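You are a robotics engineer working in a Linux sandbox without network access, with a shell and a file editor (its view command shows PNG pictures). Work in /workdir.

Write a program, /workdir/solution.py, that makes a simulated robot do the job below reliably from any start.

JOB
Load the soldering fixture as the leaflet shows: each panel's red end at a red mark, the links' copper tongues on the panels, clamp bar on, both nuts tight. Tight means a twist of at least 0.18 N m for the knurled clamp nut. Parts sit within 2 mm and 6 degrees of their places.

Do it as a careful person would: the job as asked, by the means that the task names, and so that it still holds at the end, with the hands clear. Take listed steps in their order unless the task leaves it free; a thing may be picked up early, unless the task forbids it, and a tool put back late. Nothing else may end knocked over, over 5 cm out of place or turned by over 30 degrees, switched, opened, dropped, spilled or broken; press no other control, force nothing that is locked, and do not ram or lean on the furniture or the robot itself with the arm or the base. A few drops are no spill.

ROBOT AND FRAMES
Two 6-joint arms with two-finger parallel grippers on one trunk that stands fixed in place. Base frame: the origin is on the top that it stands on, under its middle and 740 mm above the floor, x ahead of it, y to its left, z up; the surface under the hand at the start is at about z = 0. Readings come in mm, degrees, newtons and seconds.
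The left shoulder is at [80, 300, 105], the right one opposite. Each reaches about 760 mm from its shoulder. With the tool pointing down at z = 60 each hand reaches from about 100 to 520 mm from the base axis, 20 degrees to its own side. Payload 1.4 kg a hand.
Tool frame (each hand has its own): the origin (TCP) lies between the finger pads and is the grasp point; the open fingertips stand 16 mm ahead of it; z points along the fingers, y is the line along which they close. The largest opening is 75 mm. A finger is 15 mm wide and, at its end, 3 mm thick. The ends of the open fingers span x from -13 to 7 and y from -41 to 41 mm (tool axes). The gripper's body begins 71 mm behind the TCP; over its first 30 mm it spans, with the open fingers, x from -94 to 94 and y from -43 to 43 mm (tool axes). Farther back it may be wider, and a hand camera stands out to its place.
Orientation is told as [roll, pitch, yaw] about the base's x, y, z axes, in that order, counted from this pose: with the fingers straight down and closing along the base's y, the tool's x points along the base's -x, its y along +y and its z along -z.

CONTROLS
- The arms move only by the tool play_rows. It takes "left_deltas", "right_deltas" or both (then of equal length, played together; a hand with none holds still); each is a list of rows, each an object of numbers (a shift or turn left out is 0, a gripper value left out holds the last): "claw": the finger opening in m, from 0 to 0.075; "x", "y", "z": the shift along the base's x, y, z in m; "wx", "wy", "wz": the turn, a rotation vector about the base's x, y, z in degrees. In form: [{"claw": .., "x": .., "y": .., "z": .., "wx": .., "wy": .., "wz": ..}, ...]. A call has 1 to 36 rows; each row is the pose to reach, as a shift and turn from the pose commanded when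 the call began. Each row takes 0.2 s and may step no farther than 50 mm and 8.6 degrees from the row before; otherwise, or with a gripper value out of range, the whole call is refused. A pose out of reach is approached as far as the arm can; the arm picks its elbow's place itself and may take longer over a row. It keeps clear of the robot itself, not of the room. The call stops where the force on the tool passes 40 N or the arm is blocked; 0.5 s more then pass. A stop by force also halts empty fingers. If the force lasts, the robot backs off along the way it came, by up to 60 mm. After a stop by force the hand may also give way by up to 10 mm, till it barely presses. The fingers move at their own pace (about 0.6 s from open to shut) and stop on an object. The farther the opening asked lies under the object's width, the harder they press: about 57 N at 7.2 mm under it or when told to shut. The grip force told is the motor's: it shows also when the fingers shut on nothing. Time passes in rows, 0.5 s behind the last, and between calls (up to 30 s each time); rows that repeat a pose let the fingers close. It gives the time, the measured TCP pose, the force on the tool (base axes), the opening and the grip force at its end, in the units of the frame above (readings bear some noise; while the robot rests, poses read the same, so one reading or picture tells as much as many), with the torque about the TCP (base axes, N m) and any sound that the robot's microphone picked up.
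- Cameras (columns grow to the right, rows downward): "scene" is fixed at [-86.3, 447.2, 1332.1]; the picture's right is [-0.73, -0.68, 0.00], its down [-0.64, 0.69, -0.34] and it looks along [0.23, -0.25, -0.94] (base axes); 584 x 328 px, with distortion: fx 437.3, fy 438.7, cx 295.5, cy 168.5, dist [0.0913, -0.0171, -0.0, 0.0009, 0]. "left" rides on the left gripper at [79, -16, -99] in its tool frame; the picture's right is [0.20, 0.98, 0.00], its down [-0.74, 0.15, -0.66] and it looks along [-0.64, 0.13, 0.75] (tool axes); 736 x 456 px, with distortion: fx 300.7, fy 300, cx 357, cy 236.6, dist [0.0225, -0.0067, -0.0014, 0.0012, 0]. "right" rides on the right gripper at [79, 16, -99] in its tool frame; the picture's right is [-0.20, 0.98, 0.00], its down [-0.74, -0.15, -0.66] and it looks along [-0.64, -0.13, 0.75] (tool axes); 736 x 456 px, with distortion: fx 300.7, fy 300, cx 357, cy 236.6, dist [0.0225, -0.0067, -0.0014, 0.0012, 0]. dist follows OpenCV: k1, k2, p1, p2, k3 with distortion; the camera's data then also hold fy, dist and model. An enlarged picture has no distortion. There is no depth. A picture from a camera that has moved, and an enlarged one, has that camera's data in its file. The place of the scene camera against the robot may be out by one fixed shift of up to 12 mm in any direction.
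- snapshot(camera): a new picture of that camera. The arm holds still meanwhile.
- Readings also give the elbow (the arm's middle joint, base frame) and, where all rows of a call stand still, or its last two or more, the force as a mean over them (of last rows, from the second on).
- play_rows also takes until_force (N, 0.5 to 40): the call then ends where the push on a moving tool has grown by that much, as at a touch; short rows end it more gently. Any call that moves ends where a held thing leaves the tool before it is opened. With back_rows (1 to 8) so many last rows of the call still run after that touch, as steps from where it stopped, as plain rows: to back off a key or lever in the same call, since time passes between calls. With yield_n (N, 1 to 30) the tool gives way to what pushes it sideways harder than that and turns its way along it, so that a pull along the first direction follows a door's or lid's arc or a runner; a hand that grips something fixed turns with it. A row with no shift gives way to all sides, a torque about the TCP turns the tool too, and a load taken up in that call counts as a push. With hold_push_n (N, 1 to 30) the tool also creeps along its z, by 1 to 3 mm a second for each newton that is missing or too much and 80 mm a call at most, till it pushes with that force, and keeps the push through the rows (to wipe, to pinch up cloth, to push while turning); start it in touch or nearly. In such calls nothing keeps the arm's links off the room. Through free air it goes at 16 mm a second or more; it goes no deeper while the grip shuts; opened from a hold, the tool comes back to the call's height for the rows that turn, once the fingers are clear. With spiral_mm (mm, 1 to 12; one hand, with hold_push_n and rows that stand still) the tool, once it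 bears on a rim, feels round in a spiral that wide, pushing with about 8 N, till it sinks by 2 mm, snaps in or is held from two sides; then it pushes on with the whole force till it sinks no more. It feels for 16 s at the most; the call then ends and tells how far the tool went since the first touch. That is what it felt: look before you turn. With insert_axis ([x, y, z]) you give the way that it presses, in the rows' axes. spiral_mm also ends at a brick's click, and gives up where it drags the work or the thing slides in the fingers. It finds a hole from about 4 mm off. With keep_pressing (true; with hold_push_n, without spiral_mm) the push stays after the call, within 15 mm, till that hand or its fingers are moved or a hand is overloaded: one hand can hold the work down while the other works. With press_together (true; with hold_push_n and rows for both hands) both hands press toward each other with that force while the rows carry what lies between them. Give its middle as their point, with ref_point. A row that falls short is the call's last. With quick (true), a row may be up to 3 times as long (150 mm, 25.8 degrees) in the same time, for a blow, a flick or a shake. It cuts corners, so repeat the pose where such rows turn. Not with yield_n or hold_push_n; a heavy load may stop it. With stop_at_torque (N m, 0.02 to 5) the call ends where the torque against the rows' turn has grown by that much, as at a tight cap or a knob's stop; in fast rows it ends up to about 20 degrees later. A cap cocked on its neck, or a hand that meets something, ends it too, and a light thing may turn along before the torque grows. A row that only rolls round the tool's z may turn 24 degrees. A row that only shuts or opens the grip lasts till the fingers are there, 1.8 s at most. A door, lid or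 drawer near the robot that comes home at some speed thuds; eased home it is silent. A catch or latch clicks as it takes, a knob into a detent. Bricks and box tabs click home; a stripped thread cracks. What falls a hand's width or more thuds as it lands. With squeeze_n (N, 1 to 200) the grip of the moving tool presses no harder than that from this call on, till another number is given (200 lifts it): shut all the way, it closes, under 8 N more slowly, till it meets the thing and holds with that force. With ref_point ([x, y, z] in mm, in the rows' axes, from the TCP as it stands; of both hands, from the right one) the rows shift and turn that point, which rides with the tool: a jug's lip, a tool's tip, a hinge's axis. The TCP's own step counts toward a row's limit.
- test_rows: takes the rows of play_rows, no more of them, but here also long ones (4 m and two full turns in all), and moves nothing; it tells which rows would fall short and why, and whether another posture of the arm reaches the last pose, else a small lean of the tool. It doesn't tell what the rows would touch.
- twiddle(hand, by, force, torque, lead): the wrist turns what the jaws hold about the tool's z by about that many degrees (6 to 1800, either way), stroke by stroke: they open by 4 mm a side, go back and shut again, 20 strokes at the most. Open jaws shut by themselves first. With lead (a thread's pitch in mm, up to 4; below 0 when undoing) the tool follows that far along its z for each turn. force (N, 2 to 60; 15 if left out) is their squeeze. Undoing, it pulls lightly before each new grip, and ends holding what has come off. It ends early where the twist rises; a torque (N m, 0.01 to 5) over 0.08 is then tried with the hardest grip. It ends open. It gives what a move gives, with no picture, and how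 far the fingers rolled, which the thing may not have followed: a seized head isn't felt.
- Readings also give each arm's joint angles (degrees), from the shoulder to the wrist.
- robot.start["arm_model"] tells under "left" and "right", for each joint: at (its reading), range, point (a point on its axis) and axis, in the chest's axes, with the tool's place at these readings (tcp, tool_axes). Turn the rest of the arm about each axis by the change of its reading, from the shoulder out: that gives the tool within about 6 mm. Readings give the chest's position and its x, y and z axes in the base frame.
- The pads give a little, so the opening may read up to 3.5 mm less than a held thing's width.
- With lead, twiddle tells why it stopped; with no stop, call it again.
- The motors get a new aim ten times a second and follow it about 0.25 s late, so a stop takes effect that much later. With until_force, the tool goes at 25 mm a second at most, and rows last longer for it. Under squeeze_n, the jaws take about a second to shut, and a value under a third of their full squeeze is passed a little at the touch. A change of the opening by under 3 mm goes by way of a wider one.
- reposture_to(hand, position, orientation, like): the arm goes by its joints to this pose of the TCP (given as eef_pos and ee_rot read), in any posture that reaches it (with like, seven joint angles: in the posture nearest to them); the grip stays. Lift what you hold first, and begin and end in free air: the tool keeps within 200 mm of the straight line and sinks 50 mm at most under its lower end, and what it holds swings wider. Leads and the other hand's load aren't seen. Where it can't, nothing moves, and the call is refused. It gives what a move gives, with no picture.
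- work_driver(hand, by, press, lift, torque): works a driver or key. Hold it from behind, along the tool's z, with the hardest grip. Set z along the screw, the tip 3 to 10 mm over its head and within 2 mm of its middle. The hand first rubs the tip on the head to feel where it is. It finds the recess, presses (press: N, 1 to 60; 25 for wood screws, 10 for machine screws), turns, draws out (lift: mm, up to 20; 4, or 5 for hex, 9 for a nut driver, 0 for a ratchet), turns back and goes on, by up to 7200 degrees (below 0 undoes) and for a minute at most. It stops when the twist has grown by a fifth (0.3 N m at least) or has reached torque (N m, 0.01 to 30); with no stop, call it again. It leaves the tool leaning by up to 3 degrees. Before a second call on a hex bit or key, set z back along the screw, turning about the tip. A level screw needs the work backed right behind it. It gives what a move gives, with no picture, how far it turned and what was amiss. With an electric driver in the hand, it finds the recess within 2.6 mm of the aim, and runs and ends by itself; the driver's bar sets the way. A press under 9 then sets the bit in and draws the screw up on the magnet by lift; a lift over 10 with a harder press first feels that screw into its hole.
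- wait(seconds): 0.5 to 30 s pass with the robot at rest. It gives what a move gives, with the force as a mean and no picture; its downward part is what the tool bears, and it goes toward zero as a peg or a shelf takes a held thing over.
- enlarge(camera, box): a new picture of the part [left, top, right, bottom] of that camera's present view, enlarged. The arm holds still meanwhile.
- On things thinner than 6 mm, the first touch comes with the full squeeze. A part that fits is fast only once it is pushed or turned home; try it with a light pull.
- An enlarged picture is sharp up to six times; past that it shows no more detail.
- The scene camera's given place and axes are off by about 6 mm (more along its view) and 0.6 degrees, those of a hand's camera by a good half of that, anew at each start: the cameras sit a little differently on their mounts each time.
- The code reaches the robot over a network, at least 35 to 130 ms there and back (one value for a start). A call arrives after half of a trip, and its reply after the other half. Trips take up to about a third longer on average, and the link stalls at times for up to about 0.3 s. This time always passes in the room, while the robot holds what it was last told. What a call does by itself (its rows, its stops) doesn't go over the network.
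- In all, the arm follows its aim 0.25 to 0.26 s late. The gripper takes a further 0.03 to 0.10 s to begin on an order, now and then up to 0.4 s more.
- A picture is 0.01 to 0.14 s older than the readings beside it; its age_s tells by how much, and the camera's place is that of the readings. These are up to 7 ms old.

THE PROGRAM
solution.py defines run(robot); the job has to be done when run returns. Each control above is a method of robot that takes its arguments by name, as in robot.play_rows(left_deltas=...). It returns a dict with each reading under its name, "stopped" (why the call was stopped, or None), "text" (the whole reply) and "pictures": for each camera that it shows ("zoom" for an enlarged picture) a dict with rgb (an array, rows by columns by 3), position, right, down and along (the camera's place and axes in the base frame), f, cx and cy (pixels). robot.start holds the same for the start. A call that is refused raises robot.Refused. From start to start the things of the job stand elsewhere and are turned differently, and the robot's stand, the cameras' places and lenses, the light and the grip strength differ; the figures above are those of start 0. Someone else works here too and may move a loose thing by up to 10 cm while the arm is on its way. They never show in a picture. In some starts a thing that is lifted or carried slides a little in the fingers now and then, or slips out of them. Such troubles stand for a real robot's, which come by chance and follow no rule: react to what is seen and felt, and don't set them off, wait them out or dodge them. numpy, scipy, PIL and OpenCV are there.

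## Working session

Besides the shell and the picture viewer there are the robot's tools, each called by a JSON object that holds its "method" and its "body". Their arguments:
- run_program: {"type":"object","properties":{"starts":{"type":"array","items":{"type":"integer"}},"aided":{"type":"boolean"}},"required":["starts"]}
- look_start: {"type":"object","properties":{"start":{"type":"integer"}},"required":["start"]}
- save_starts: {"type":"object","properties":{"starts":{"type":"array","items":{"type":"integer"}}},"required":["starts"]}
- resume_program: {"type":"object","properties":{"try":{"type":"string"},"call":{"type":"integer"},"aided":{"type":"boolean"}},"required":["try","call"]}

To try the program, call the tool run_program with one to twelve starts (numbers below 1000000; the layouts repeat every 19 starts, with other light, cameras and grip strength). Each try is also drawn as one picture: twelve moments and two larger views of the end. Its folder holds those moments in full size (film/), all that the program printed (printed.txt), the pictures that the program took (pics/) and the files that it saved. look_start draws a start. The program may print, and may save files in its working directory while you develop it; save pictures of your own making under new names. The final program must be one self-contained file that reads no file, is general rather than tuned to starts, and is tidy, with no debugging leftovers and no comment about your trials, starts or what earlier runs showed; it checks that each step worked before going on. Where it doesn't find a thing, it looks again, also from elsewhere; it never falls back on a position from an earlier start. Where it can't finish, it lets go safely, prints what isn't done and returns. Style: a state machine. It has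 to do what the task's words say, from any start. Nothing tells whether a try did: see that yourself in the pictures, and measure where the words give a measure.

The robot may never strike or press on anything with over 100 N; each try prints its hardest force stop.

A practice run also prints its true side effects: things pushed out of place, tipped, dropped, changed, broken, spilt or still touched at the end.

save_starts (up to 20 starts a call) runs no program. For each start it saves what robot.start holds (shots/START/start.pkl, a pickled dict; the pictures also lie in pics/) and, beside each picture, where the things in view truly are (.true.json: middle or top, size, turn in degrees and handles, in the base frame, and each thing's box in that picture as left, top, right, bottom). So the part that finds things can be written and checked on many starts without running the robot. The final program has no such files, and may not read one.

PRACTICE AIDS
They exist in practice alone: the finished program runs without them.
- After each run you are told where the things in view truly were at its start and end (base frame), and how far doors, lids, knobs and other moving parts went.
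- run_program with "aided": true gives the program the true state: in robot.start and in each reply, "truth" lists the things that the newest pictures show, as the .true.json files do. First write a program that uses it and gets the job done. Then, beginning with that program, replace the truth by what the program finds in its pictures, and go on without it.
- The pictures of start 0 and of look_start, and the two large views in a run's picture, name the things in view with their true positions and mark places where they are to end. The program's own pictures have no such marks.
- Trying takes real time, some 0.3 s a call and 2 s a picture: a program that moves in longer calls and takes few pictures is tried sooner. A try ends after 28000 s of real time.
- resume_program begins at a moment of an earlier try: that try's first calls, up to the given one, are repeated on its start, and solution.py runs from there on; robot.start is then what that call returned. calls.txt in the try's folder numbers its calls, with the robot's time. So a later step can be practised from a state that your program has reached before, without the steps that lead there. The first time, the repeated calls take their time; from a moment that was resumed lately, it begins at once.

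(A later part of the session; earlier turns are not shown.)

```bash
cd /workdir && cat src/g_bench.py src/h_plan.py
```

```text
# ----------------------------------------------------------------------------------------------
# What is known of the bench: the fixture, its places, the loose parts and the free table.
# ----------------------------------------------------------------------------------------------

GRID = 10.0
TABLE_CELLS = np.moveaxis(np.mgrid[0:560:GRID, -820:820:GRID, 0:1], 0, -1)[:, :, 0]


@dataclasses.dataclass(eq=False)
class Place:
    name: str
    kind: Kind
    pose: np.ndarray     # in the fixture's frame
    filled: bool = False
    screwing_arm: Arm = None     # once its nut is on the thread
    play: np.ndarray = dataclasses.field(default_factory=shift)     # how its part sits in it
    setbacks: int = 0

    def home(self, fixture, part):
        """Of the poses in which a part fills this place, the one nearest to the part's own."""
        if self.kind is NUTS:
            return fixture @ self.pose @ turn(z=yaw_of(inverse(fixture) @ part))
        return min((fixture @ self.pose @ turn(z=twin) for twin in self.kind.twins),
                   key=lambda pose: length(difference(pose, part)))

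    def error(self, fixture, part):
        return difference(inverse(self.home(fixture, part)) @ part, np.eye(4))

    def offset(self, fixture, part):
        """How far a part's ends or holes are to the side of where they belong."""
        error = self.error(fixture, part)
        return length(error[:2]) + self.kind.span * math.radians(abs(error[5]))

    def holds(self, fixture, part, slack=0.0):
        error = self.error(fixture, part)
        return length(error[:2]) < 1.7 + slack and -4 < error[2] < 1.6 + slack and length(error[3:]) < 3 + slack


@dataclasses.dataclass(eq=False)
class Part:
    kind: Kind
    pose: np.ndarray     # in the base frame
    merit: float = 0.0
    rim: np.ndarray = ()     # points of the tray's rim close by
    jammed: bool = False     # on that rim


def leaflet_places():
    """The places in the leaflet's order; a panel's +x end is red, a link's tongues point along +y."""
    places = [Place(f"panel {i + 1}", PANELS, shift(0, NEST_Y[i], PAD_TOP) @ turn(z=90 - 90 * MARK_SIDE[i]))
              for i in (0, 2, 4, 1, 3)]
    places += [Place(f"link between panels {i + 1} and {i + 2}", LINKS,
                     shift(-MARK_SIDE[i] * PIN_X, NEST_Y[i] - 29, PLATE_TOP) @ turn(z=-90 * MARK_SIDE[i]))
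               for i in (0, 2, 1, 3)]
    places.append(Place("clamp bar", BARS, shift(z=BAR_SEAT) @ turn(z=90)))
    return places + [Place(f"nut beside panel {n}", NUTS, shift(0, y, NUT_SEAT))
                     for n, y in ((1, STUD_Y), (5, -STUD_Y))]


class Bench:
    def __init__(self):
        self.calibration = Calibration()
        self.places = leaflet_places()
        self.parts = []
        self.assembly = FIXTURE
        self.bare = np.zeros(TABLE_CELLS.shape[:2], bool)

    @property
    def fixture(self):
        return self.calibration.fixture()

    def loose(self, kind):
        return [part for part in self.parts if part.kind is kind]

    def open_places(self, kind):
        return [place for place in self.places if place.kind is kind and not place.filled]

    def lacks(self, kind):
        return len(self.loose(kind)) < len(self.open_places(kind))

    def pinned(self, place):
        """Whether a later part lies on this place's part, so that it cannot have left."""
        later = [other for other in self.places[self.places.index(place):] if other.filled and other.kind is not place.kind]
        return place.kind is not LINKS and any(other.kind is not LINKS or abs(other.pose[1, 3] - place.pose[1, 3]) < 40
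                                               for other in later)

    def forget(self, part):
        self.parts = [other for other in self.parts if other is not part and self.open_places(other.kind)]

    def shape_with(self, places):
        """One shape of the fixture and the parts in these places, to be recognised as a whole."""
        solids = fixture_solids([place.pose[1, 3] for place in places if place.kind is PANELS])
        for place in places:
            for corners, material in place.kind.shape.solids:
                look = STEEL if place.kind in (BARS, NUTS) else SHADED if material == DARK else material
                solids.append((apply(place.pose @ place.play, corners), look))
        return Shape(solids)

    def update_assembly(self):
        self.assembly = self.shape_with([place for place in self.places if place.filled])

    def sight_fixture(self, arm, view, others=(), learn=True):
        """The fixture's pose as this view has it; the sighting also refines the calibration."""
        for span in (7.5, 25):
            fit = locate(view, self.assembly, [self.fixture], (8, 8, 8, 1.5, 1.5, 1.5), others, span)
            trace("fixture", view, fit, self.fixture)
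            if good(fit, 0.62 if span < 10 else 0.5, 60):
                if learn and good(fit, 0.8, 150):
                    self.calibration.add(arm, inverse(arm.mount @ fit.pose))
                    view.pose = arm.pose @ arm.mount
                return view.pose @ fit.pose
        raise Setback("the fixture is not seen where it should be")

    def shows_filled(self, view, fixture, place):
        """Whether a view from some way off shows a part in this place."""
        rest = self.shape_with([other for other in self.places if other.filled and other is not place])
        fit = locate(view, place.kind.shape, [fixture @ place.pose], (0.7, 0.7, 0.7, 1, 1, 1), [(rest, fixture)])
        trace("  inspect " + place.name, view, fit, fixture @ place.pose)
        return good(fit, 0.5 if place.kind is BARS else 0.68, 20) and place.holds(fixture, fit.world, slack=0.4)

    def scan(self, view):
        """Notes the loose parts and the bare table that a view shows; gives the parts seen."""
        pixels = view.pixels(TABLE_CELLS)
        near = np.linalg.norm(TABLE_CELLS - place_of(view.pose), axis=2) < 2.2 * view.pose[2, 3]
        paint = np.where(view.inside(pixels, 6) & near, paint_of(view.colours(pixels)), NOTHING)
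        self.bare = (self.bare | (paint == MAT)) & ~np.isin(paint, (RED, WOOD, BLUE, CELL))
        seen = []
        for kind in KINDS:
            filled = [place for place in self.places if place.kind is kind and (place.filled or place.screwing_arm)]
            expected, places = [part.pose for part in self.loose(kind)], self.open_places(kind)
            upset = any(place.setbacks >= 1 for place in self.places if place.kind is kind)
            for fit in kind.find(view, expected, upset) if places else ():
                red_mark = kind is NUTS and 60 < tilt_of(fit.world) < 120 and self.on_fixture(fit.world)
                if not red_mark and all(kind.gap(self.fixture @ place.pose, fit.world) > 15 for place in filled):
                    seen.append(self.note(kind, fit, view))
                    trace("  seen " + kind.name, view, fit)
        # A part that fails to show right beside one that does is the same one, misjudged from afar.
        self.parts = [part for part in self.parts if part in seen or not any(
            other.kind is part.kind and part.kind.gap(other.pose, part.pose) < 45 for other in seen)]
        return seen

    def note(self, kind, fit, view):
        same = [part for part in self.loose(kind) if kind is BARS or kind.gap(part.pose, fit.world) < max(kind.width, 20)]
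        part = same[0] if same else Part(kind, fit.world, -math.inf)
        self.parts = [other for other in self.parts if other not in same] + [part]
        if fit.merit > 0.8 * part.merit or fit.merit > 30 and kind.gap(part.pose, fit.world) > 12:
            part.pose, part.merit = fit.world, fit.merit
            part.rim = tray_rim(view, fit.world)
        return part

    def clearance(self, points, but):
        """How far these points stay from the fixture, its load, the other loose parts and the tray's rim."""
        things = [(self.assembly, self.fixture)]
        things += [(part.kind.shape, part.pose) for part in self.parts if part is not but]
        to_rim = np.linalg.norm(points[:, None] - but.rim, axis=2).min() - 2 if len(but.rim) else math.inf
        return min(to_rim, *(shape.distance(apply(inverse(pose), points)) for shape, pose in things))

    def on_fixture(self, pose):
        return bool(np.all(np.abs(apply(inverse(self.fixture), place_of(pose))[:2]) < (75, 190)))

    def is_bare(self, points):
        cells = np.clip(np.round((points - TABLE_CELLS[0, 0])[:, :2] / GRID), 0, np.array(self.bare.shape) - 1)
        return self.bare[tuple(cells.astype(int).T)]

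    def has_room(self, part, pose):
        """Whether a long part could lie so, on bare mat from end to end."""
        points = apply(pose, [(x, 0, 5) for x in np.linspace(-part.kind.radius, part.kind.radius, 25)])
        return self.is_bare(points).all() and self.clearance(points, part) > 20

    def free_spots(self, radius, but):
        """Points of the table with bare mat all round."""
        room = cv2.distanceTransform(np.pad(self.bare, 1).astype(np.uint8), cv2.DIST_L2, 5)[1:-1, 1:-1] * GRID
        spots = TABLE_CELLS[::2, ::2][room[::2, ::2] > radius]
        return [spot for spot in spots
                if spot[0] < LEAFLET_FOOT and self.clearance(np.array([spot + 5 * UP]), but) > radius]


def tray_rim(view, pose):
    """Points of the black tray's rim round a part, also where the part hides it."""
    cells = np.moveaxis(np.mgrid[-48:49:2, -48:49:2, 8:9], 0, -1)[:, :, 0] + (*pose[:2, 3], 0)
    pixels = view.pixels(cells)
    paint = paint_of(view.colours(pixels))
    hidden = np.isfinite(cast_all(view.fingers, view.rays(pixels.reshape(-1, 2)))[0]).reshape(paint.shape)
    hidden |= ~view.inside(pixels, 8)

    def near(mask, size=5):
        return cv2.dilate(mask.astype(np.uint8), np.ones((size, size), np.uint8)) > 0

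    dark = near(~near((paint != DARK) | near(hidden)))
    if dark.sum() < 60:
        return np.zeros((0, 3))
    tray = cv2.fillConvexPoly(np.zeros(dark.shape, np.uint8), cv2.convexHull(np.argwhere(dark)[:, ::-1]), 1) > 0
    return cells[tray & near(~tray) & ~near(hidden, 11)]


def tray_follows(before, after, link, lifted):
    """Whether the edge between tray and mat has moved with a link between two views of it."""
    cells = np.moveaxis(np.mgrid[-45:46:1.5, -60:61:1.5, 5:6], 0, -1)[:, :, 0]
    samples, hidden = [], np.zeros(cells.shape[:2], np.uint8)
    for view, tray, held in ((before, link, link), (after, link, lifted), (after, lifted, lifted)):
        pixels = view.pixels(apply(tray, cells))
        depth, _ = cast_all(view.fingers + [(LINK, inverse(view.pose) @ held)], view.rays(pixels.reshape(-1, 2)))
        hidden |= np.isfinite(depth).reshape(hidden.shape) | ~view.inside(pixels)
        samples.append(paint_of(view.colours(pixels)) == MAT)
    shown = cv2.dilate(hidden, np.ones((5, 5), np.uint8)) == 0
    if_resting, if_following = (np.sum((sample != samples[0]) & shown) for sample in samples[1:])
    trace("follows", if_resting, if_following, shown.sum())
    return bool(if_resting > 1.5 * if_following + 12)
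# ----------------------------------------------------------------------------------------------
# Planning: where to look from, which hand takes which part how, and where it puts it down.
# ----------------------------------------------------------------------------------------------

CARRY_HEIGHT = STUD_TOP + 11       # of a carried part's underside
STEEPEST_LEAN = 22.0               # of a hand that goes along with a part which lies aslant
TURNING_LEAN = 37.0                # either way, of a hand that stands a fallen part up
STROKE_STEP, STROKE_ROWS = 12, 14  # of the hand as it turns a nut
ROCKING_ANGLE = 24                 # of a link that is jammed on the tray's rim
TRAY_FLOOR = 4.0
RELAY_COST = 30.0
IMPOSSIBLE = 1e4


@dataclasses.dataclass(eq=False)
class Plan:
    arm: Arm
    part: Part
    grasp: np.ndarray    # the tool's pose in the part's frame
    goal: np.ndarray     # the part's pose at the end, in the base frame
    direct: bool         # whether the goal is the part's place, rather than a spot on the table
    cost: float


def in_sight(arm, pose, points):
    """How large these points' surroundings would show in the hand's camera; 0 where hidden."""
    seen = apply(inverse(pose @ arm.mount), points)
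    hidden = np.isfinite(finger_shape(FULL_OPENING).cast(inverse(arm.mount), seen)[0])
    return (arm.lens.inside(arm.lens.project(seen), 35) & ~hidden) * 300 / np.linalg.norm(seen, axis=1)


def lookout_settings(arm):
    settings = itertools.product(range(-75, 91, 15), (200, 260, 320), range(-90, 91, 45))
    return [np.array(setting) for setting in settings
            if arm.margin(arm.lookout(*setting)) > 3 and arm.room(arm.lookout(*setting)) > 30]


def lookouts(arm, points, avoid=None):
    """Poses with a good view of the points, the best first, each unlike the ones before it.

    avoid: the other arm, if it is not parked.
    """
    def apart(pose):
        return np.linalg.norm(arm.extent(pose)[:, None] - avoid.extent(avoid.pose), axis=2).min() > 170

    settings = [setting for setting in lookout_settings(arm) if avoid is None or apart(arm.lookout(*setting))]
    settings.sort(key=lambda setting: -in_sight(arm, arm.lookout(*setting), points).sum())
    while settings:
        best = settings[0]
        yield arm.lookout(*best)
        settings = [setting for setting in settings if length((setting - best) / (30, 100, 70)) > 1]


def search_round(arms, arm, middle, reach):
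    """(arm, pose) after (arm, pose) that together cover the table, beginning round a point of it."""
    cells = TABLE_CELLS[6:46:3, ::3].reshape(-1, 3)
    interest = 1 / (1 + (np.linalg.norm(cells - middle, axis=1) / reach) ** 4)
    options = [(other, other.lookout(*setting)) for other in arms for setting in lookout_settings(other)]
    cover = np.array([np.clip(3 * in_sight(*option, cells) - 2, 0, 0.85) for option in options])
    while True:
        best = np.argmax(cover @ interest * [1.0 if other is arm else 0.6 for other, _ in options])
        yield options[best]
        arm, interest, cover[best] = options[best][0], interest * (1 - cover[best]), 0


def strain(arm, part_pose, grasp):
    """How awkward it is to hold a part so and to lift it: 0 if easy, IMPOSSIBLE if it can't be done."""
    tool = part_pose @ grasp
    lifted = shift(z=max(CARRY_HEIGHT - part_pose[2, 3], ROAMING_HEIGHT - tool[2, 3])) @ tool
    margin, room = min(arm.margin(tool) - 2, arm.margin(lifted)), arm.room(tool)
    if margin < 1 or room < 0:
        return IMPOSSIBLE
    failures = sum(length(difference(tool, pose)) < 12 for pose in arm.failed_poses)
    cramp = max(0.0, 30 - room, CLEAR_OF_TRUNK - tool[0, 3])
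    return max(0.0, 8 - margin) + cramp / 6 + overhang(tool) / 3 + 15 * failures


def lies_flat(kind, pose):
    """Whether this is a panel with no room under its edges, so that the fingertips have to touch the table."""
    return kind is PANELS and pose[2, 3] < 8


def grasps(kind, pose):
    """The ways to hold a part that lies so, as (grasp, cost). A leaning hand reaches farther."""
    tip = 0.0 if lies_flat(kind, pose) else kind.tip_height
    yaws = range(0, 360, 15) if kind is NUTS else (0, 180)
    leans = (0,) if lies_flat(kind, pose) else kind.leans
    rightings = (max(0.0, tilt_of(pose) - STEEPEST_LEAN), tilt_of(pose)) if tilt_of(pose) > 10 else (0.0,)
    for righting, yaw, lean, aside in itertools.product(rightings, yaws, leans, kind.asides):
        tips = shift(aside, 0, tip + abs(lean) / 12) @ turn(*righting * unit(np.cross(UP, pose[2, :3]))) @ turn(z=yaw)
        grasp = tips @ shift(-max(lean, 0) / 4.5) @ turn(y=lean) @ shift(x=-1.5, z=FINGER_TIP) @ TOOL_DOWN
        skew = max(abs((pose @ grasp)[2, 1]), abs(grasp[2, 1]))
        yield grasp, (abs(lean) + righting) / 2 + abs(aside) / 2.5 + 250 * max(0.0, skew - 0.12)


def crowding(bench, part, tool):
    """The cost of what stands where the open fingers come down to take a part."""
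    sweep = np.linspace(part.kind.width / 2 + 2, part.kind.opening / 2 + 4, 4)
    points = apply(tool, [(x, side * y, z) for side in (-1, 1) for y in sweep
                          for x, z in ((6, 16), (0, 16), (-6, 16), (6, 6), (-14, 6), (-24, -4))])
    return 3 * max(0.0, 4 - bench.clearance(points, but=part)) ** 1.5


def ways_to_take(bench, arms, part):
    """(arm, grasp, cost) for each way to pick a part up. The first arm is the one at work."""
    for (grasp, cost), arm in itertools.product(grasps(part.kind, part.pose), arms):
        cost += strain(arm, part.pose, grasp) + (0 if arm is arms[0] else 2)
        if cost < IMPOSSIBLE and not arm.meets_body(part.pose @ grasp, part.kind.opening):
            yield arm, grasp, cost + crowding(bench, part, part.pose @ grasp)


def direct_plans(bench, part, place, ways):
    goals = [bench.fixture @ place.pose @ turn(z=twin) for twin in place.kind.twins]
    if place.kind is BARS:
        goals = [place.home(bench.fixture, part.pose)]
    if place.kind is NUTS:
        ways = [way for way in ways if tilt_of(way[1] @ TOOL_DOWN) < 5]
    for (arm, grasp, cost), goal in itertools.product(ways, goals):
        cost += strain(arm, goal, grasp) + length((place_of(goal) - arm.linkage.base)[:2]) / 200
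        if place.kind is NUTS and cost < IMPOSSIBLE:
            cost += (abs(arm.angles_for(goal @ grasp)[5]) / 30 + length(place_of(goal) - arm.linkage.base) / 100
                     + min(strain(arm, goal @ turn(z=yaw), grasp) for yaw in (-85, 85)))
        if cost < IMPOSSIBLE:
            yield Plan(arm, part, grasp, goal, True, cost)


def cheapest(plans):
    return min(plans, key=lambda plan: plan.cost, default=None)


def relay_plan(bench, arms, part, place, ways):
    """A move to a free spot of the table from which one of the hands can bring the part home."""
    kind, home = part.kind, bench.fixture @ place.pose
    on_table = list(grasps(kind, np.eye(4)))[::6 * len(kind.leans) if kind is NUTS else 1]
    finishes = [cheapest(direct_plans(bench, part, place, [(arm, *grasp)])) for arm in arms for grasp in on_table]
    finishes = [finish for finish in finishes if finish]
    if kind is NUTS:
        ways = [way for arm in arms for way in sorted((way for way in ways if way[0] is arm), key=lambda way: way[2])[:1]]
    yaws = [yaw_of(place.home(bench.fixture, part.pose))] if kind is BARS else range(0, 360, 30)

    def detour(spot):
        return (length(spot - place_of(part.pose)) + length(spot - place_of(home))) / 100

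    best = None
    for spot in sorted(bench.free_spots(min(kind.radius, 36) + 12, but=part), key=detour):
        if best and best.cost < detour(spot) + 4:
            break
        for goal in (shift(*spot) @ turn(z=yaw) for yaw in yaws):
            first = cheapest(Plan(arm, part, grasp, goal, False, cost + strain(arm, goal, grasp))
                             for arm, grasp, cost in ways)
            if first and first.cost < IMPOSSIBLE and finishes and (kind is not BARS or bench.has_room(part, goal)):
                first.cost += detour(spot) + min(last.cost + strain(last.arm, goal, last.grasp) for last in finishes)
                if first.cost < (best.cost if best else IMPOSSIBLE):
                    best = first
    return best


def tipping_frames(kind, pose):
    """Frames in a fallen part's middle, with z up and y an axis about which it turns back upright."""
    axes = [np.cross(pose[:3, 2], UP)]
    if kind is LINKS:
        axes = [pose[:3, 0] * math.copysign(1, axes[0] @ pose[:3, 0])]
    elif tilt_of(pose) > 160:
        axes = [turn(z=yaw)[:3, 0] for yaw in range(0, 360, 45)]
    for axis in map(unit, axes):
        across = unit(np.cross(axis, UP))
        attitude = rotation_vector(np.column_stack([across, axis, np.cross(across, axis)]))
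        yield shift(*apply(pose, kind.middle)) @ turn(*attitude)


def standing_plan(bench, arms, part):
    """A move that turns a fallen part toward upright; failing that, one to a spot where that can be done."""
    corners, lean = part.kind.shape.corners, min(tilt_of(part.pose) / 2, TURNING_LEAN)
    depth = np.clip(apply(part.pose, part.kind.middle)[2] - apply(part.pose, corners)[:, 2].min() - 4, 1.5, 5)
    spots = sorted(bench.free_spots(50, but=part), key=lambda spot: length(spot - place_of(part.pose)))

    def is_easy(arm, pose, grasp):
        return strain(arm, pose, grasp) < 8 and bench.clearance(apply(pose @ grasp, HAND_OUTLINE), part) > 2

    for turning, arm, frame, flip in itertools.product((True, False), arms, tipping_frames(part.kind, part.pose), (0, 180)):
        lying = inverse(frame) @ part.pose
        leaning, upright = (inverse(lying) @ turn(y=-angle) @ turn(z=flip) @ shift(z=FINGER_TIP - depth) @ TOOL_DOWN
                            for angle in (lean, 0))
        grasp, lying = (leaning, turn(y=2 * lean) @ lying) if turning else (upright, lying)
        if is_easy(arm, part.pose, grasp) if turning else strain(arm, part.pose, grasp) < IMPOSSIBLE:
            for spot, yaw in itertools.product(spots, range(0, 360, 30)):
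                goal = shift(*spot - UP * apply(lying, corners)[:, 2].min()) @ turn(z=yaw) @ lying
                if is_easy(arm, goal, leaning) and is_easy(arm, goal, grasp):
                    return Plan(arm, part, grasp, goal, False, RELAY_COST)
    return None


def plan_for(bench, arms, part, place, takers):
    """The move that brings a part to a place, or else nearer to it, in one of the takers' hands."""
    if part.kind.has_fallen(part.pose):
        return standing_plan(bench, takers, part)
    ways = list(ways_to_take(bench, takers, part))
    plan = cheapest(direct_plans(bench, part, place, ways))
    if plan and plan.cost < RELAY_COST + min(cost for _, _, cost in ways):
        return plan
    return relay_plan(bench, arms, part, place, ways) or plan


def choose_plan(bench, arms, place):
    """The next move for a place, sharing the parts out so that few need a second grip."""
    parts, costs = bench.loose(place.kind), []
    for part in parts:
        ways = [] if part.kind.has_fallen(part.pose) else list(ways_to_take(bench, arms, part))
        costs.append([min([plan.cost for plan in direct_plans(bench, part, other, ways)] + [RELAY_COST])
                      for other in bench.open_places(place.kind)])
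    chosen = linear_sum_assignment(np.transpose(costs))[1][0]
    order = sorted(range(len(parts)),
                   key=lambda i: (not bench.on_fixture(parts[i].pose), parts[i].jammed, i != chosen, costs[i][0]))
    return next(filter(None, (plan_for(bench, arms, parts[i], place, arms) for i in order)), None)


def shove_plan(bench, arms, bar):
    """Draws the bar aside by an end that stands free; failing that, pushes it along until one does."""
    def crowding_at(tool):
        return crowding(bench, bar, bar.pose @ tool)

    plans = []
    for (middle, cost), end in itertools.product(grasps(BARS, bar.pose), (-1, 1)):
        grasp = shift(end * (BARS.radius - 13)) @ middle
        push = next((mm for mm in range(0, 120, 5) if crowding_at(shift(end * mm) @ grasp) < 3), IMPOSSIBLE)
        way = min((shift(y=-25), shift(y=25)), key=lambda way: crowding_at(way @ middle))
        if push:
            ahead = apply(bar.pose, [(end * (BARS.radius + push + mm), 0, 0) for mm in (0, 10, 20)])
            cost += 40 + push + 30 * np.sum(~bench.is_bare(ahead))
            grasp, way = shift(-end * (BARS.radius + 20)) @ middle, shift(end * (push + 22))
        plans += [Plan(arm, bar, grasp, bar.pose @ way, False,
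                       cost + strain(arm, bar.pose, grasp) + strain(arm, bar.pose @ way, grasp)) for arm in arms]
    return cheapest(plan for plan in plans if plan.cost < IMPOSSIBLE)


def rocking_ways(arm, link):
    """For each side to which it can be done: the poses of a hand that levers a link over one fingertip."""
    options, fingertips = [], {side: shift(y=-side * (LINKS.width / 2 + 2)) for side in (1, -1)}
    for lean, yaw in itertools.product((0, 8, 16), (0, 180)):
        grasp = turn(z=yaw) @ shift(-lean / 5, 0, lean / 12) @ turn(y=lean) @ shift(z=FINGER_TIP) @ TOOL_DOWN
        ways = [[level(link, TRAY_FLOOR + 2) @ fingertip @ turn(x=side * angle) @ inverse(fingertip) @ grasp
                 for angle in range(0, ROCKING_ANGLE + 1, 4)] for side, fingertip in fingertips.items()]
        options.append([way for way in ways if all(map(arm.can_reach, way))])
    return max(options, key=len)


def stroke_start(arm, nut):
    """The grip on a nut from which the hand can turn it clockwise the farthest."""
    def grip(yaw):
        return nut @ turn(z=yaw) @ shift(z=NUTS.tip_height + FINGER_TIP) @ TOOL_DOWN

    yaws = range(0, 360, STROKE_STEP)
    reachable = {yaw for yaw in yaws if arm.can_reach(grip(yaw))}

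    def merit(yaw):
        stroke = [(yaw - STROKE_STEP * row) % 360 for row in range(STROKE_ROWS + 2)]
        rows = len(list(itertools.takewhile(reachable.__contains__, stroke)))
        return rows, -abs(arm.angles_for(grip(stroke[len(stroke) // 2]))[5])

    return grip(max(yaws, key=merit))
```

```bash
cd /workdir && cat src/c_things.py src/d_find.py src/a_geom.py
```

```text
# ----------------------------------------------------------------------------------------------
# The things of the job. Each frame has its origin in the middle of the underside, with z up.
# ----------------------------------------------------------------------------------------------

PLATE_TOP, PAD_TOP, COLLAR_TOP, GUIDE_TOP, STUD_TOP = 12.0, 20.0, 24.5, 26.0, 43.0
BAR_SEAT = PAD_TOP + 3
NUT_SEAT = BAR_SEAT + 12
NEST_Y = (116.0, 58.0, 0.0, -58.0, -116.0)
MARK_SIDE = (-1, 1, -1, 1, -1)
MARKS = np.array([(53.5 * side, y, PLATE_TOP) for side, y in zip(MARK_SIDE, NEST_Y)])
PIN_X, STUD_Y = 39.7, 158.0


def fixture_solids(covered=()):
    """covered: the y of the nests whose pad lies in a panel's shadow."""
    solids = [(box(-66, 66, -184, 184, -1, 0), MAT), (box(-59.8, 59.8, -177.7, 177.7, 0, PLATE_TOP), PLATE)]
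    guide = ((0, PLATE_TOP), (3.5, PLATE_TOP), (0, 23.3), (1.8, GUIDE_TOP), (3.5, GUIDE_TOP))
    for (mark_x, y, _) in MARKS:
        solids.append((box(mark_x - 4, mark_x + 4, y - 16, y + 16, PLATE_TOP, PLATE_TOP + 0.05), RED))
        solids.append((box(-24.7, 24.7, y - 11.75, y + 11.75, PLATE_TOP, PAD_TOP - 0.3),
                       SHADED if y in covered else DARK))
        for a, b in itertools.product((-1, 1), repeat=2):
            beside = [(21 * a + w, y + b * (18.5 + u), z) for w in (-3.5, 3.5) for u, z in guide]
            at_end = [(a * (29.5 + u), y + 12.5 * b + w, z) for w in (-3.5, 3.5) for u, z in guide]
            solids += [(np.array(beside), DARK), (np.array(at_end), DARK)]
    for y in (-STUD_Y, STUD_Y):
        solids.append((cylinder(0, y, 9, PLATE_TOP, COLLAR_TOP, 12), STEEL))
        solids.append((cylinder(0, y, 3, COLLAR_TOP, STUD_TOP, 8), STEEL))
    return solids


def hole(x, radius, z):
    return cylinder(x, 0, radius, z, z + 0.02, 10), HOLE


@functools.lru_cache(maxsize=64)
def finger_shape(opening):
    """Both fingers in the tool's frame, from sections of z, front x, back x, inner y, outer y."""
    sections = ((16, 4.7, -4.1, 0, 2.15), (14.5, 6.6, -6.3, 0, 2.4), (4, 5.9, -16.2, 0, 4.85),
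                (-10, 5.8, -29.3, 0.9, 7.3), (-26, 5.6, -43.8, 1.9, 14.1), (-40, 5.6, -60.7, 3.9, 20))
    solids = [(box(-75, 5, -60, 60, -90, -62), PALM)]
    for side in (-1, 1):
        rings = [[(x, side * (opening / 2 + y), z) for x in (front, back) for y in (inner, outer)]
                 for z, front, back, inner, outer in sections]
        solids += [(np.array(lower + upper), FINGER) for lower, upper in zip(rings, rings[1:])]
        solids.append((box(-90, 7, side * opening / 2, side * (opening / 2 + 32), -75, -40), PALM))
    return Shape(solids)


HAND_OUTLINE = np.array([(x, y, z) for y in (-60, -40, -20, 0, 20, 40, 60) for z in range(6, -100, -10)
                         for x in ((7, z - 20) if z > -45 else (94 if z < -70 else 7, max(z - 20, -94)))])
FIXTURE = Shape(fixture_solids())
PANEL = Shape([(box(-28.65, 28.65, -17.85, 17.85, -0.1, 3), DARK), (box(21.8, 28.65, -17.85, 17.85, 3, 3.02), RED),
               (box(-21.45, 21.8, -15.95, 15.95, 3, 3.02), CELL),
               (box(23.1, 27.55, -2.9, 2.9, 3, 3.04), COPPER), (box(-27.55, -23.1, -2.9, 2.9, 3, 3.04), COPPER)])
LINK = Shape([(box(-35.6, 35.6, -6, 6, 0, 22), WOOD), hole(-18, 2.4, 22), hole(18, 2.4, 22),
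              (box(-31.2, 31.2, 6, 7, 11, 15.8), STRIP),
              (box(26.4, 31.4, 6, 16.8, 11.5, 12.3), COPPER), (box(-31.4, -26.4, 6, 16.8, 11.5, 12.3), COPPER)])
BAR = Shape([(box(-171.8, 171.8, -9.9, 9.9, 2.2, 12), BLUE)])
# Seen from nearly straight above, the bar's glossy sides mirror their surroundings, and only its top is blue.
BAR_FROM_ABOVE = Shape([(np.vstack([box(-171.8, 171.8, -9.9, 9.9, 11.9, 12), box(-171.8, 171.8, -8, 8, 2.2, 3)]), BLUE)])
NUT = Shape([(np.vstack([cylinder(0, 0, 13.7, 5.9, 14.1), cylinder(0, 0, 12.95, 6, 15)]), RED),
             (cylinder(0, 0, 6.5, 0, 6, 12), STEEL), hole(0, 3.25, 15)])
# ----------------------------------------------------------------------------------------------
# Finding things in a view.
# ----------------------------------------------------------------------------------------------

WORK_AREA = np.array([(20.0, -820.0), (560.0, 820.0)])


def locate(view, shape, guesses, doubt, others=(), span=0.0, finalists=3):
    """The best fit of a shape near any of the guesses; fit.world is its pose in the base frame.

    others: (shape, pose) of what may hide it or lie behind it. span: how far round to search.
    """
    to_camera = inverse(view.pose)
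    if shape is BAR and guesses:
        _, aside, above = apply(inverse(guesses[0]), place_of(view.pose))
        shape = BAR_FROM_ABOVE if abs(aside) < 8 + 0.19 * above else BAR
    others = view.fingers + [(other, to_camera @ pose) for other, pose in others]
    steps = np.linspace(-span, span, 2 * round(span / 2.5) + 1)
    shifts = np.array(list(itertools.product(steps, steps, [0.0]))) @ to_camera[:3, :3].T
    starts = []
    for guess in guesses:
        guess = to_camera @ guess
        outline = Outline(view, shape, guess, others, spacing=9)
        if len(outline) >= 6:
            scale = view.f / np.median(apply(guess, outline.points)[:, 2])
            for rank, (offset, merit) in enumerate(outline.best_shifts(view, guess, shifts, max(1.5 * scale, 1.5))):
                starts.append((rank, -merit, scale, guess, shift(*offset) @ guess))
    fits = []
    for rank, _, scale, guess, start in sorted(starts, key=lambda entry: entry[:2])[:finalists]:
        if rank and any(fit.share > 0.88 for fit in fits):
            break
        reaches = [round(max(mm * scale, least)) for mm, least in ((4, 6), (2, 4), (1, 3), (0, 3))]
        fit = Fit(view, shape, guess, doubt, others, reaches, start, spacing=np.clip(2.5 * scale, 3, 7))
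        fit.world = view.pose @ fit.pose
        fits.append(fit)
    return max(fits, key=lambda fit: fit.merit, default=None)


def good(fit, share=0.7, count=25):
    return fit is not None and fit.share >= share and fit.count >= count


def patch_outlines(view, material, height):
    """The outlines of the patches of a material's colour in the work area, as they would lie at that height."""
    mask = (view.paint == material).astype(np.uint8)
    gap = max(3, round(view.f / 70))
    mask = cv2.morphologyEx(mask, cv2.MORPH_CLOSE, np.ones((gap, gap), np.uint8))
    mask = cv2.morphologyEx(mask, cv2.MORPH_OPEN, np.ones((2, 2), np.uint8))
    for contour in cv2.findContours(mask, cv2.RETR_EXTERNAL, cv2.CHAIN_APPROX_SIMPLE)[0]:
        points = view.ground(contour[:, 0], height)[:, :2].astype(np.float32)
        middle = cv2.minAreaRect(points)[0]
        if cv2.contourArea(contour) > 20 and np.all((WORK_AREA[0] < middle) & (middle < WORK_AREA[1])):
            yield points


def rectangle_round(points):
    (x, y), (long, short), yaw = cv2.minAreaRect(points)
    return shift(x, y) @ turn(z=yaw if long > short else yaw + 90), max(long, short), min(long, short)


def patches(view, material, height):
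    """The same patches, as (pose, length, width)."""
    return map(rectangle_round, patch_outlines(view, material, height))


def find_fixture(view, angle_doubt, near=None):
    """Fits the fixture where red marks lie as its own do: near a known pose, or else wholly in view."""
    spots = np.array([place_of(pose)[:2] for pose, long, short in patches(view, RED, PLATE_TOP)
                      if 22 < long < 44 and short < 16])
    guesses = []
    for (a, b), (m, n) in itertools.product(itertools.combinations(spots, 2),
                                            itertools.permutations(MARKS[:, :2], 2)):
        if abs(length(b - a) / length(n - m) - 1) < 0.1:
            yaw = math.degrees(math.atan2(*(b - a)[::-1]) - math.atan2(*(n - m)[::-1]))
            guess = shift(*(a + b) / 2) @ turn(z=yaw) @ shift(*-(m + n) / 2)
            if all(length(difference(guess, other)) > 8 for other in guesses):
                guesses.append(guess)
    if near is not None:
        guesses = [near] + [guess for guess in guesses if length(difference(guess, near)) < 55]
    fit = locate(view, FIXTURE, guesses, (15, 15, 12, angle_doubt, angle_doubt, 4), span=10, finalists=6)
    if good(fit, 0.8, 200) and (near is not None or view.inside(view.pixels(apply(fit.world, MARKS)), 10).all()):
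        return fit
    return None


def panel_guesses(view):
    for pose, long, short in patches(view, CELL, 14):
        if 25 < long < 62 and 15 < short < 46:
            yield [pose @ turn(z=yaw) @ shift(z=11) for yaw in (0, 90, 180, 270)]
    for pose, long, short in patches(view, RED, 14):
        if 26 < long < 46 and short < 14:
            yield [pose @ turn(z=yaw) @ shift(x=-25.5, z=11) for yaw in (90, 270)]


def link_guesses(view):
    for outline in patch_outlines(view, WOOD, 14):
        pose, long, short = rectangle_round(outline)
        if 45 < long < 125 and 7 < short < 60:
            for roll in (0, 90, -47, -137):     # upright, on its back, and either way on its tongues
                yield [pose @ turn(z=yaw + skew) @ shift(z=14) @ turn(x=roll) @ shift(z=-11)
                       for yaw in (0, 180) for skew in (-9, 0, 9)]
        if 125 < long + short < 280:     # links that touch: one may lie along each straight side
            corners = cv2.approxPolyDP(outline, 3.0, True)[:, 0]
            for a, b in zip(corners, np.roll(corners, 1, axis=0)):
                if length(b - a) > 45:
                    side = shift(*(a + b) / 2, 3) @ turn(z=math.degrees(math.atan2(*(b - a)[::-1])))
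                    yield [side @ shift(end * (length(b - a) / 2 - 36), inward) @ turn(z=yaw)
                           for end in (-1, 1) for inward in (-8, 8) for yaw in (0, 180)]


def bar_guesses(view):
    for height in (0, BAR_SEAT):
        for pose, long, short in patches(view, BLUE, height + 8):
            if 90 < long < 420 and 14 < short < 60:
                yield [pose @ shift(end * (long / 2 - 174), 0, height) for end in (-1, 1)]


def nut_guesses(view):
    slants = [np.eye(4)] + [turn(*25 * np.array([math.cos(a), math.sin(a)])) for a in np.arange(6) * np.pi / 3]
    for pose, long, short in patches(view, RED, 12):
        if 22 < long < 70 and 18 < short < 40:
            for x in (0,) if long < 44 else (15 - long / 2, 0, long / 2 - 15):
                yield [shift(*apply(pose, (x, 0, 13))) @ slant @ shift(z=-10) for slant in slants]
        if 22 < long < 44 and 7 < short < 40:
            yield [pose @ shift(z=7) @ turn(x=180) @ shift(z=-10)]
            yield [pose @ shift(z=16) @ turn(z=yaw) @ turn(x=90) @ shift(z=-10) for yaw in range(0, 360, 30)]


@dataclasses.dataclass(eq=False)
class Kind:
    """A sort of part: how it looks, how it is held and how it goes into its place."""
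    name: str
    shape: Shape
    guesses: object      # gives, for a view, lists of poses at which one may lie
    doubt: tuple         # how far off such a guess may be
    width: float         # between the fingers
    opening: float       # of the fingers as they come down round it
    tip_height: float    # of the fingertips over its underside, in the grip
    leans: tuple         # at which the hand may hold it
    asides: tuple        # how far from its middle
    squeeze: float
    entry: float         # how far over its seat it first meets a guide, pin or stud
    drop: float          # how far it may be left to slide down by itself, if the hand gets no lower
    span: float          # from its middle to what has to line up with the fixture
    tolerance: float     # how well it has to be lined up before it is lowered
    twins: tuple         # turns about z after which it is the same

    @property
    def height(self):
        return self.shape.corners[:, 2].max()

    @property
    def middle(self):
        return self.shape.solids[0][0].mean(axis=0)

    @property
    def radius(self):
        return np.linalg.norm(self.shape.corners[:, :2], axis=1).max()

    def has_fallen(self, pose):
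        return tilt_of(pose) > {LINKS: 30, NUTS: 45}.get(self, 180)

    def either_way(self, pose):
        """The pose, and the one turned end for end if that is a different one."""
        middle = apply(pose, self.middle)
        return [pose] if 180 in self.twins else [pose, shift(*middle) @ turn(z=180) @ shift(*-middle) @ pose
                                                 if self.has_fallen(pose) else pose @ turn(z=180)]

    def gap(self, pose, other):
        """How far apart the middles of two such parts are, seen from above."""
        return length((apply(pose, self.middle) - apply(other, self.middle))[:2])

    def find(self, view, expected, upset):
        """The fits of all that the view shows, found by their colour or at the expected poses.

        upset: whether one may have fallen over.
        """
        fits = [locate(view, self.shape, guesses, self.doubt, span=10, finalists=4)
                for guesses in itertools.chain(self.guesses(view), ([pose] for pose in expected))
                if upset or not self.has_fallen(guesses[0])]
        fits += [locate(view, self.shape, self.either_way(fit.world)[1:], self.doubt) for fit in fits if good(fit, 0.5)]
        fits = [fit for fit in filter(good, fits) if fit.merit > 15]
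        upright = [fit for fit in fits if not self.has_fallen(fit.world)]
        found = []
        for fit in sorted(fits, key=lambda fit: -fit.merit):
            rival = max([0.8] + [other.share for other in upright if self.gap(fit.world, other.world) < 20])
            distinct = all(self.gap(fit.world, other.world) > 12 and self is not BARS for other in found)
            if distinct and fit.spread[:2].max() < 7.5 and (fit in upright or good(fit, rival + 0.07, 36)):
                found.append(fit)
        return found


PANELS = Kind("panel", PANEL, panel_guesses, doubt=(10, 10, 8, 3, 3, 10),
              width=36, opening=50, tip_height=-2.5, leans=(0, -14, 14, -23, 23), asides=(0,), squeeze=25,
              entry=GUIDE_TOP - PAD_TOP, drop=3.8, span=25, tolerance=1.3, twins=(0,))
LINKS = Kind("link", LINK, link_guesses, doubt=(10, 10, 8, 3, 3, 10),
             width=12, opening=28, tip_height=11, leans=(0, -14, 14, 28), asides=(0, -14, 14), squeeze=40,
             entry=GUIDE_TOP - PLATE_TOP, drop=7, span=18, tolerance=0.9, twins=(0,))
BARS = Kind("clamp bar", BAR, bar_guesses, doubt=(10, 10, 2, 1, 1, 10),
            width=20, opening=36, tip_height=3, leans=(0, -14, 14), asides=(0,), squeeze=200,
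            entry=STUD_TOP - COLLAR_TOP, drop=4, span=STUD_Y, tolerance=1.1, twins=(0, 180))
NUTS = Kind("nut", NUT, nut_guesses, doubt=(10, 10, 8, 10, 10, 10),
            width=27.5, opening=43, tip_height=5, leans=(0, 14, 25), asides=(0,), squeeze=30,
            entry=8, drop=1.3, span=0, tolerance=0.7, twins=tuple(range(0, 360, 15)))
KINDS = PANELS, LINKS, BARS, NUTS
import contextlib
import dataclasses
import enum
import functools
import itertools
import math
import re

import cv2
import numpy as np
from scipy.optimize import linear_sum_assignment
from scipy.spatial import ConvexHull
from scipy.spatial.transform import Rotation

# ----------------------------------------------------------------------------------------------
# Geometry. Poses are 4 x 4 matrices in mm; angles are in degrees.
# ----------------------------------------------------------------------------------------------

UP = np.array([0.0, 0.0, 1.0])
TOOL_DOWN = np.diag([-1.0, 1.0, -1.0, 1.0])


def shift(x=0.0, y=0.0, z=0.0):
    pose = np.eye(4)
    pose[:3, 3] = x, y, z
    return pose


def turn(x=0.0, y=0.0, z=0.0):
    pose = np.eye(4)
    pose[:3, :3] = cv2.Rodrigues(np.radians(np.array([x, y, z], float)))[0]
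    return pose


def inverse(pose):
    result = np.eye(4)
    result[:3, :3] = pose[:3, :3].T
    result[:3, 3] = -pose[:3, :3].T @ pose[:3, 3]
    return result


def apply(pose, points):
    return np.asarray(points, float) @ pose[:3, :3].T + pose[:3, 3]


def place_of(pose):
    return pose[:3, 3].copy()


def at_height(pose, height):
    return shift(z=height - pose[2, 3]) @ pose


def rotation_vector(matrix):
    return Rotation.from_matrix(matrix[:3, :3]).as_rotvec(degrees=True)


def difference(goal, pose):
    """The shift and the turn, in the parent's axes, that take pose to goal."""
    return np.r_[goal[:3, 3] - pose[:3, 3], rotation_vector(goal[:3, :3] @ pose[:3, :3].T)]


def moved(pose, step):
    """The pose after a shift and a turn about its own origin, both in the parent's axes."""
    result = turn(*step[3:]) @ pose
    result[:3, 3] = pose[:3, 3] + step[:3]
    return result


def steps_along(start, poses):
    """Each pose's difference from the start, with the turn counted on past half a circle."""
    steps = [np.zeros(6)]
    for pose in poses:
        step = difference(pose, start)
        other_way = np.r_[step[:3], step[3:] - 360 * unit(step[3:])]
        steps.append(min(step, other_way, key=lambda option: length(option - steps[-1])))
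    return steps[1:]


def yaw_of(pose):
    return math.degrees(math.atan2(pose[1, 0] - pose[0, 1], pose[0, 0] + pose[1, 1]))


def tilt_of(pose):
    return math.degrees(math.acos(np.clip(pose[2, 2], -1, 1)))


def level(pose, height):
    return shift(*pose[:2, 3], height) @ turn(z=yaw_of(pose))


def wrapped(angle):
    return (angle + 180.0) % 360.0 - 180.0


def length(vector):
    return float(np.linalg.norm(vector))


def unit(vectors):
    return vectors / np.maximum(np.linalg.norm(vectors, axis=-1, keepdims=True), 1e-12)
```

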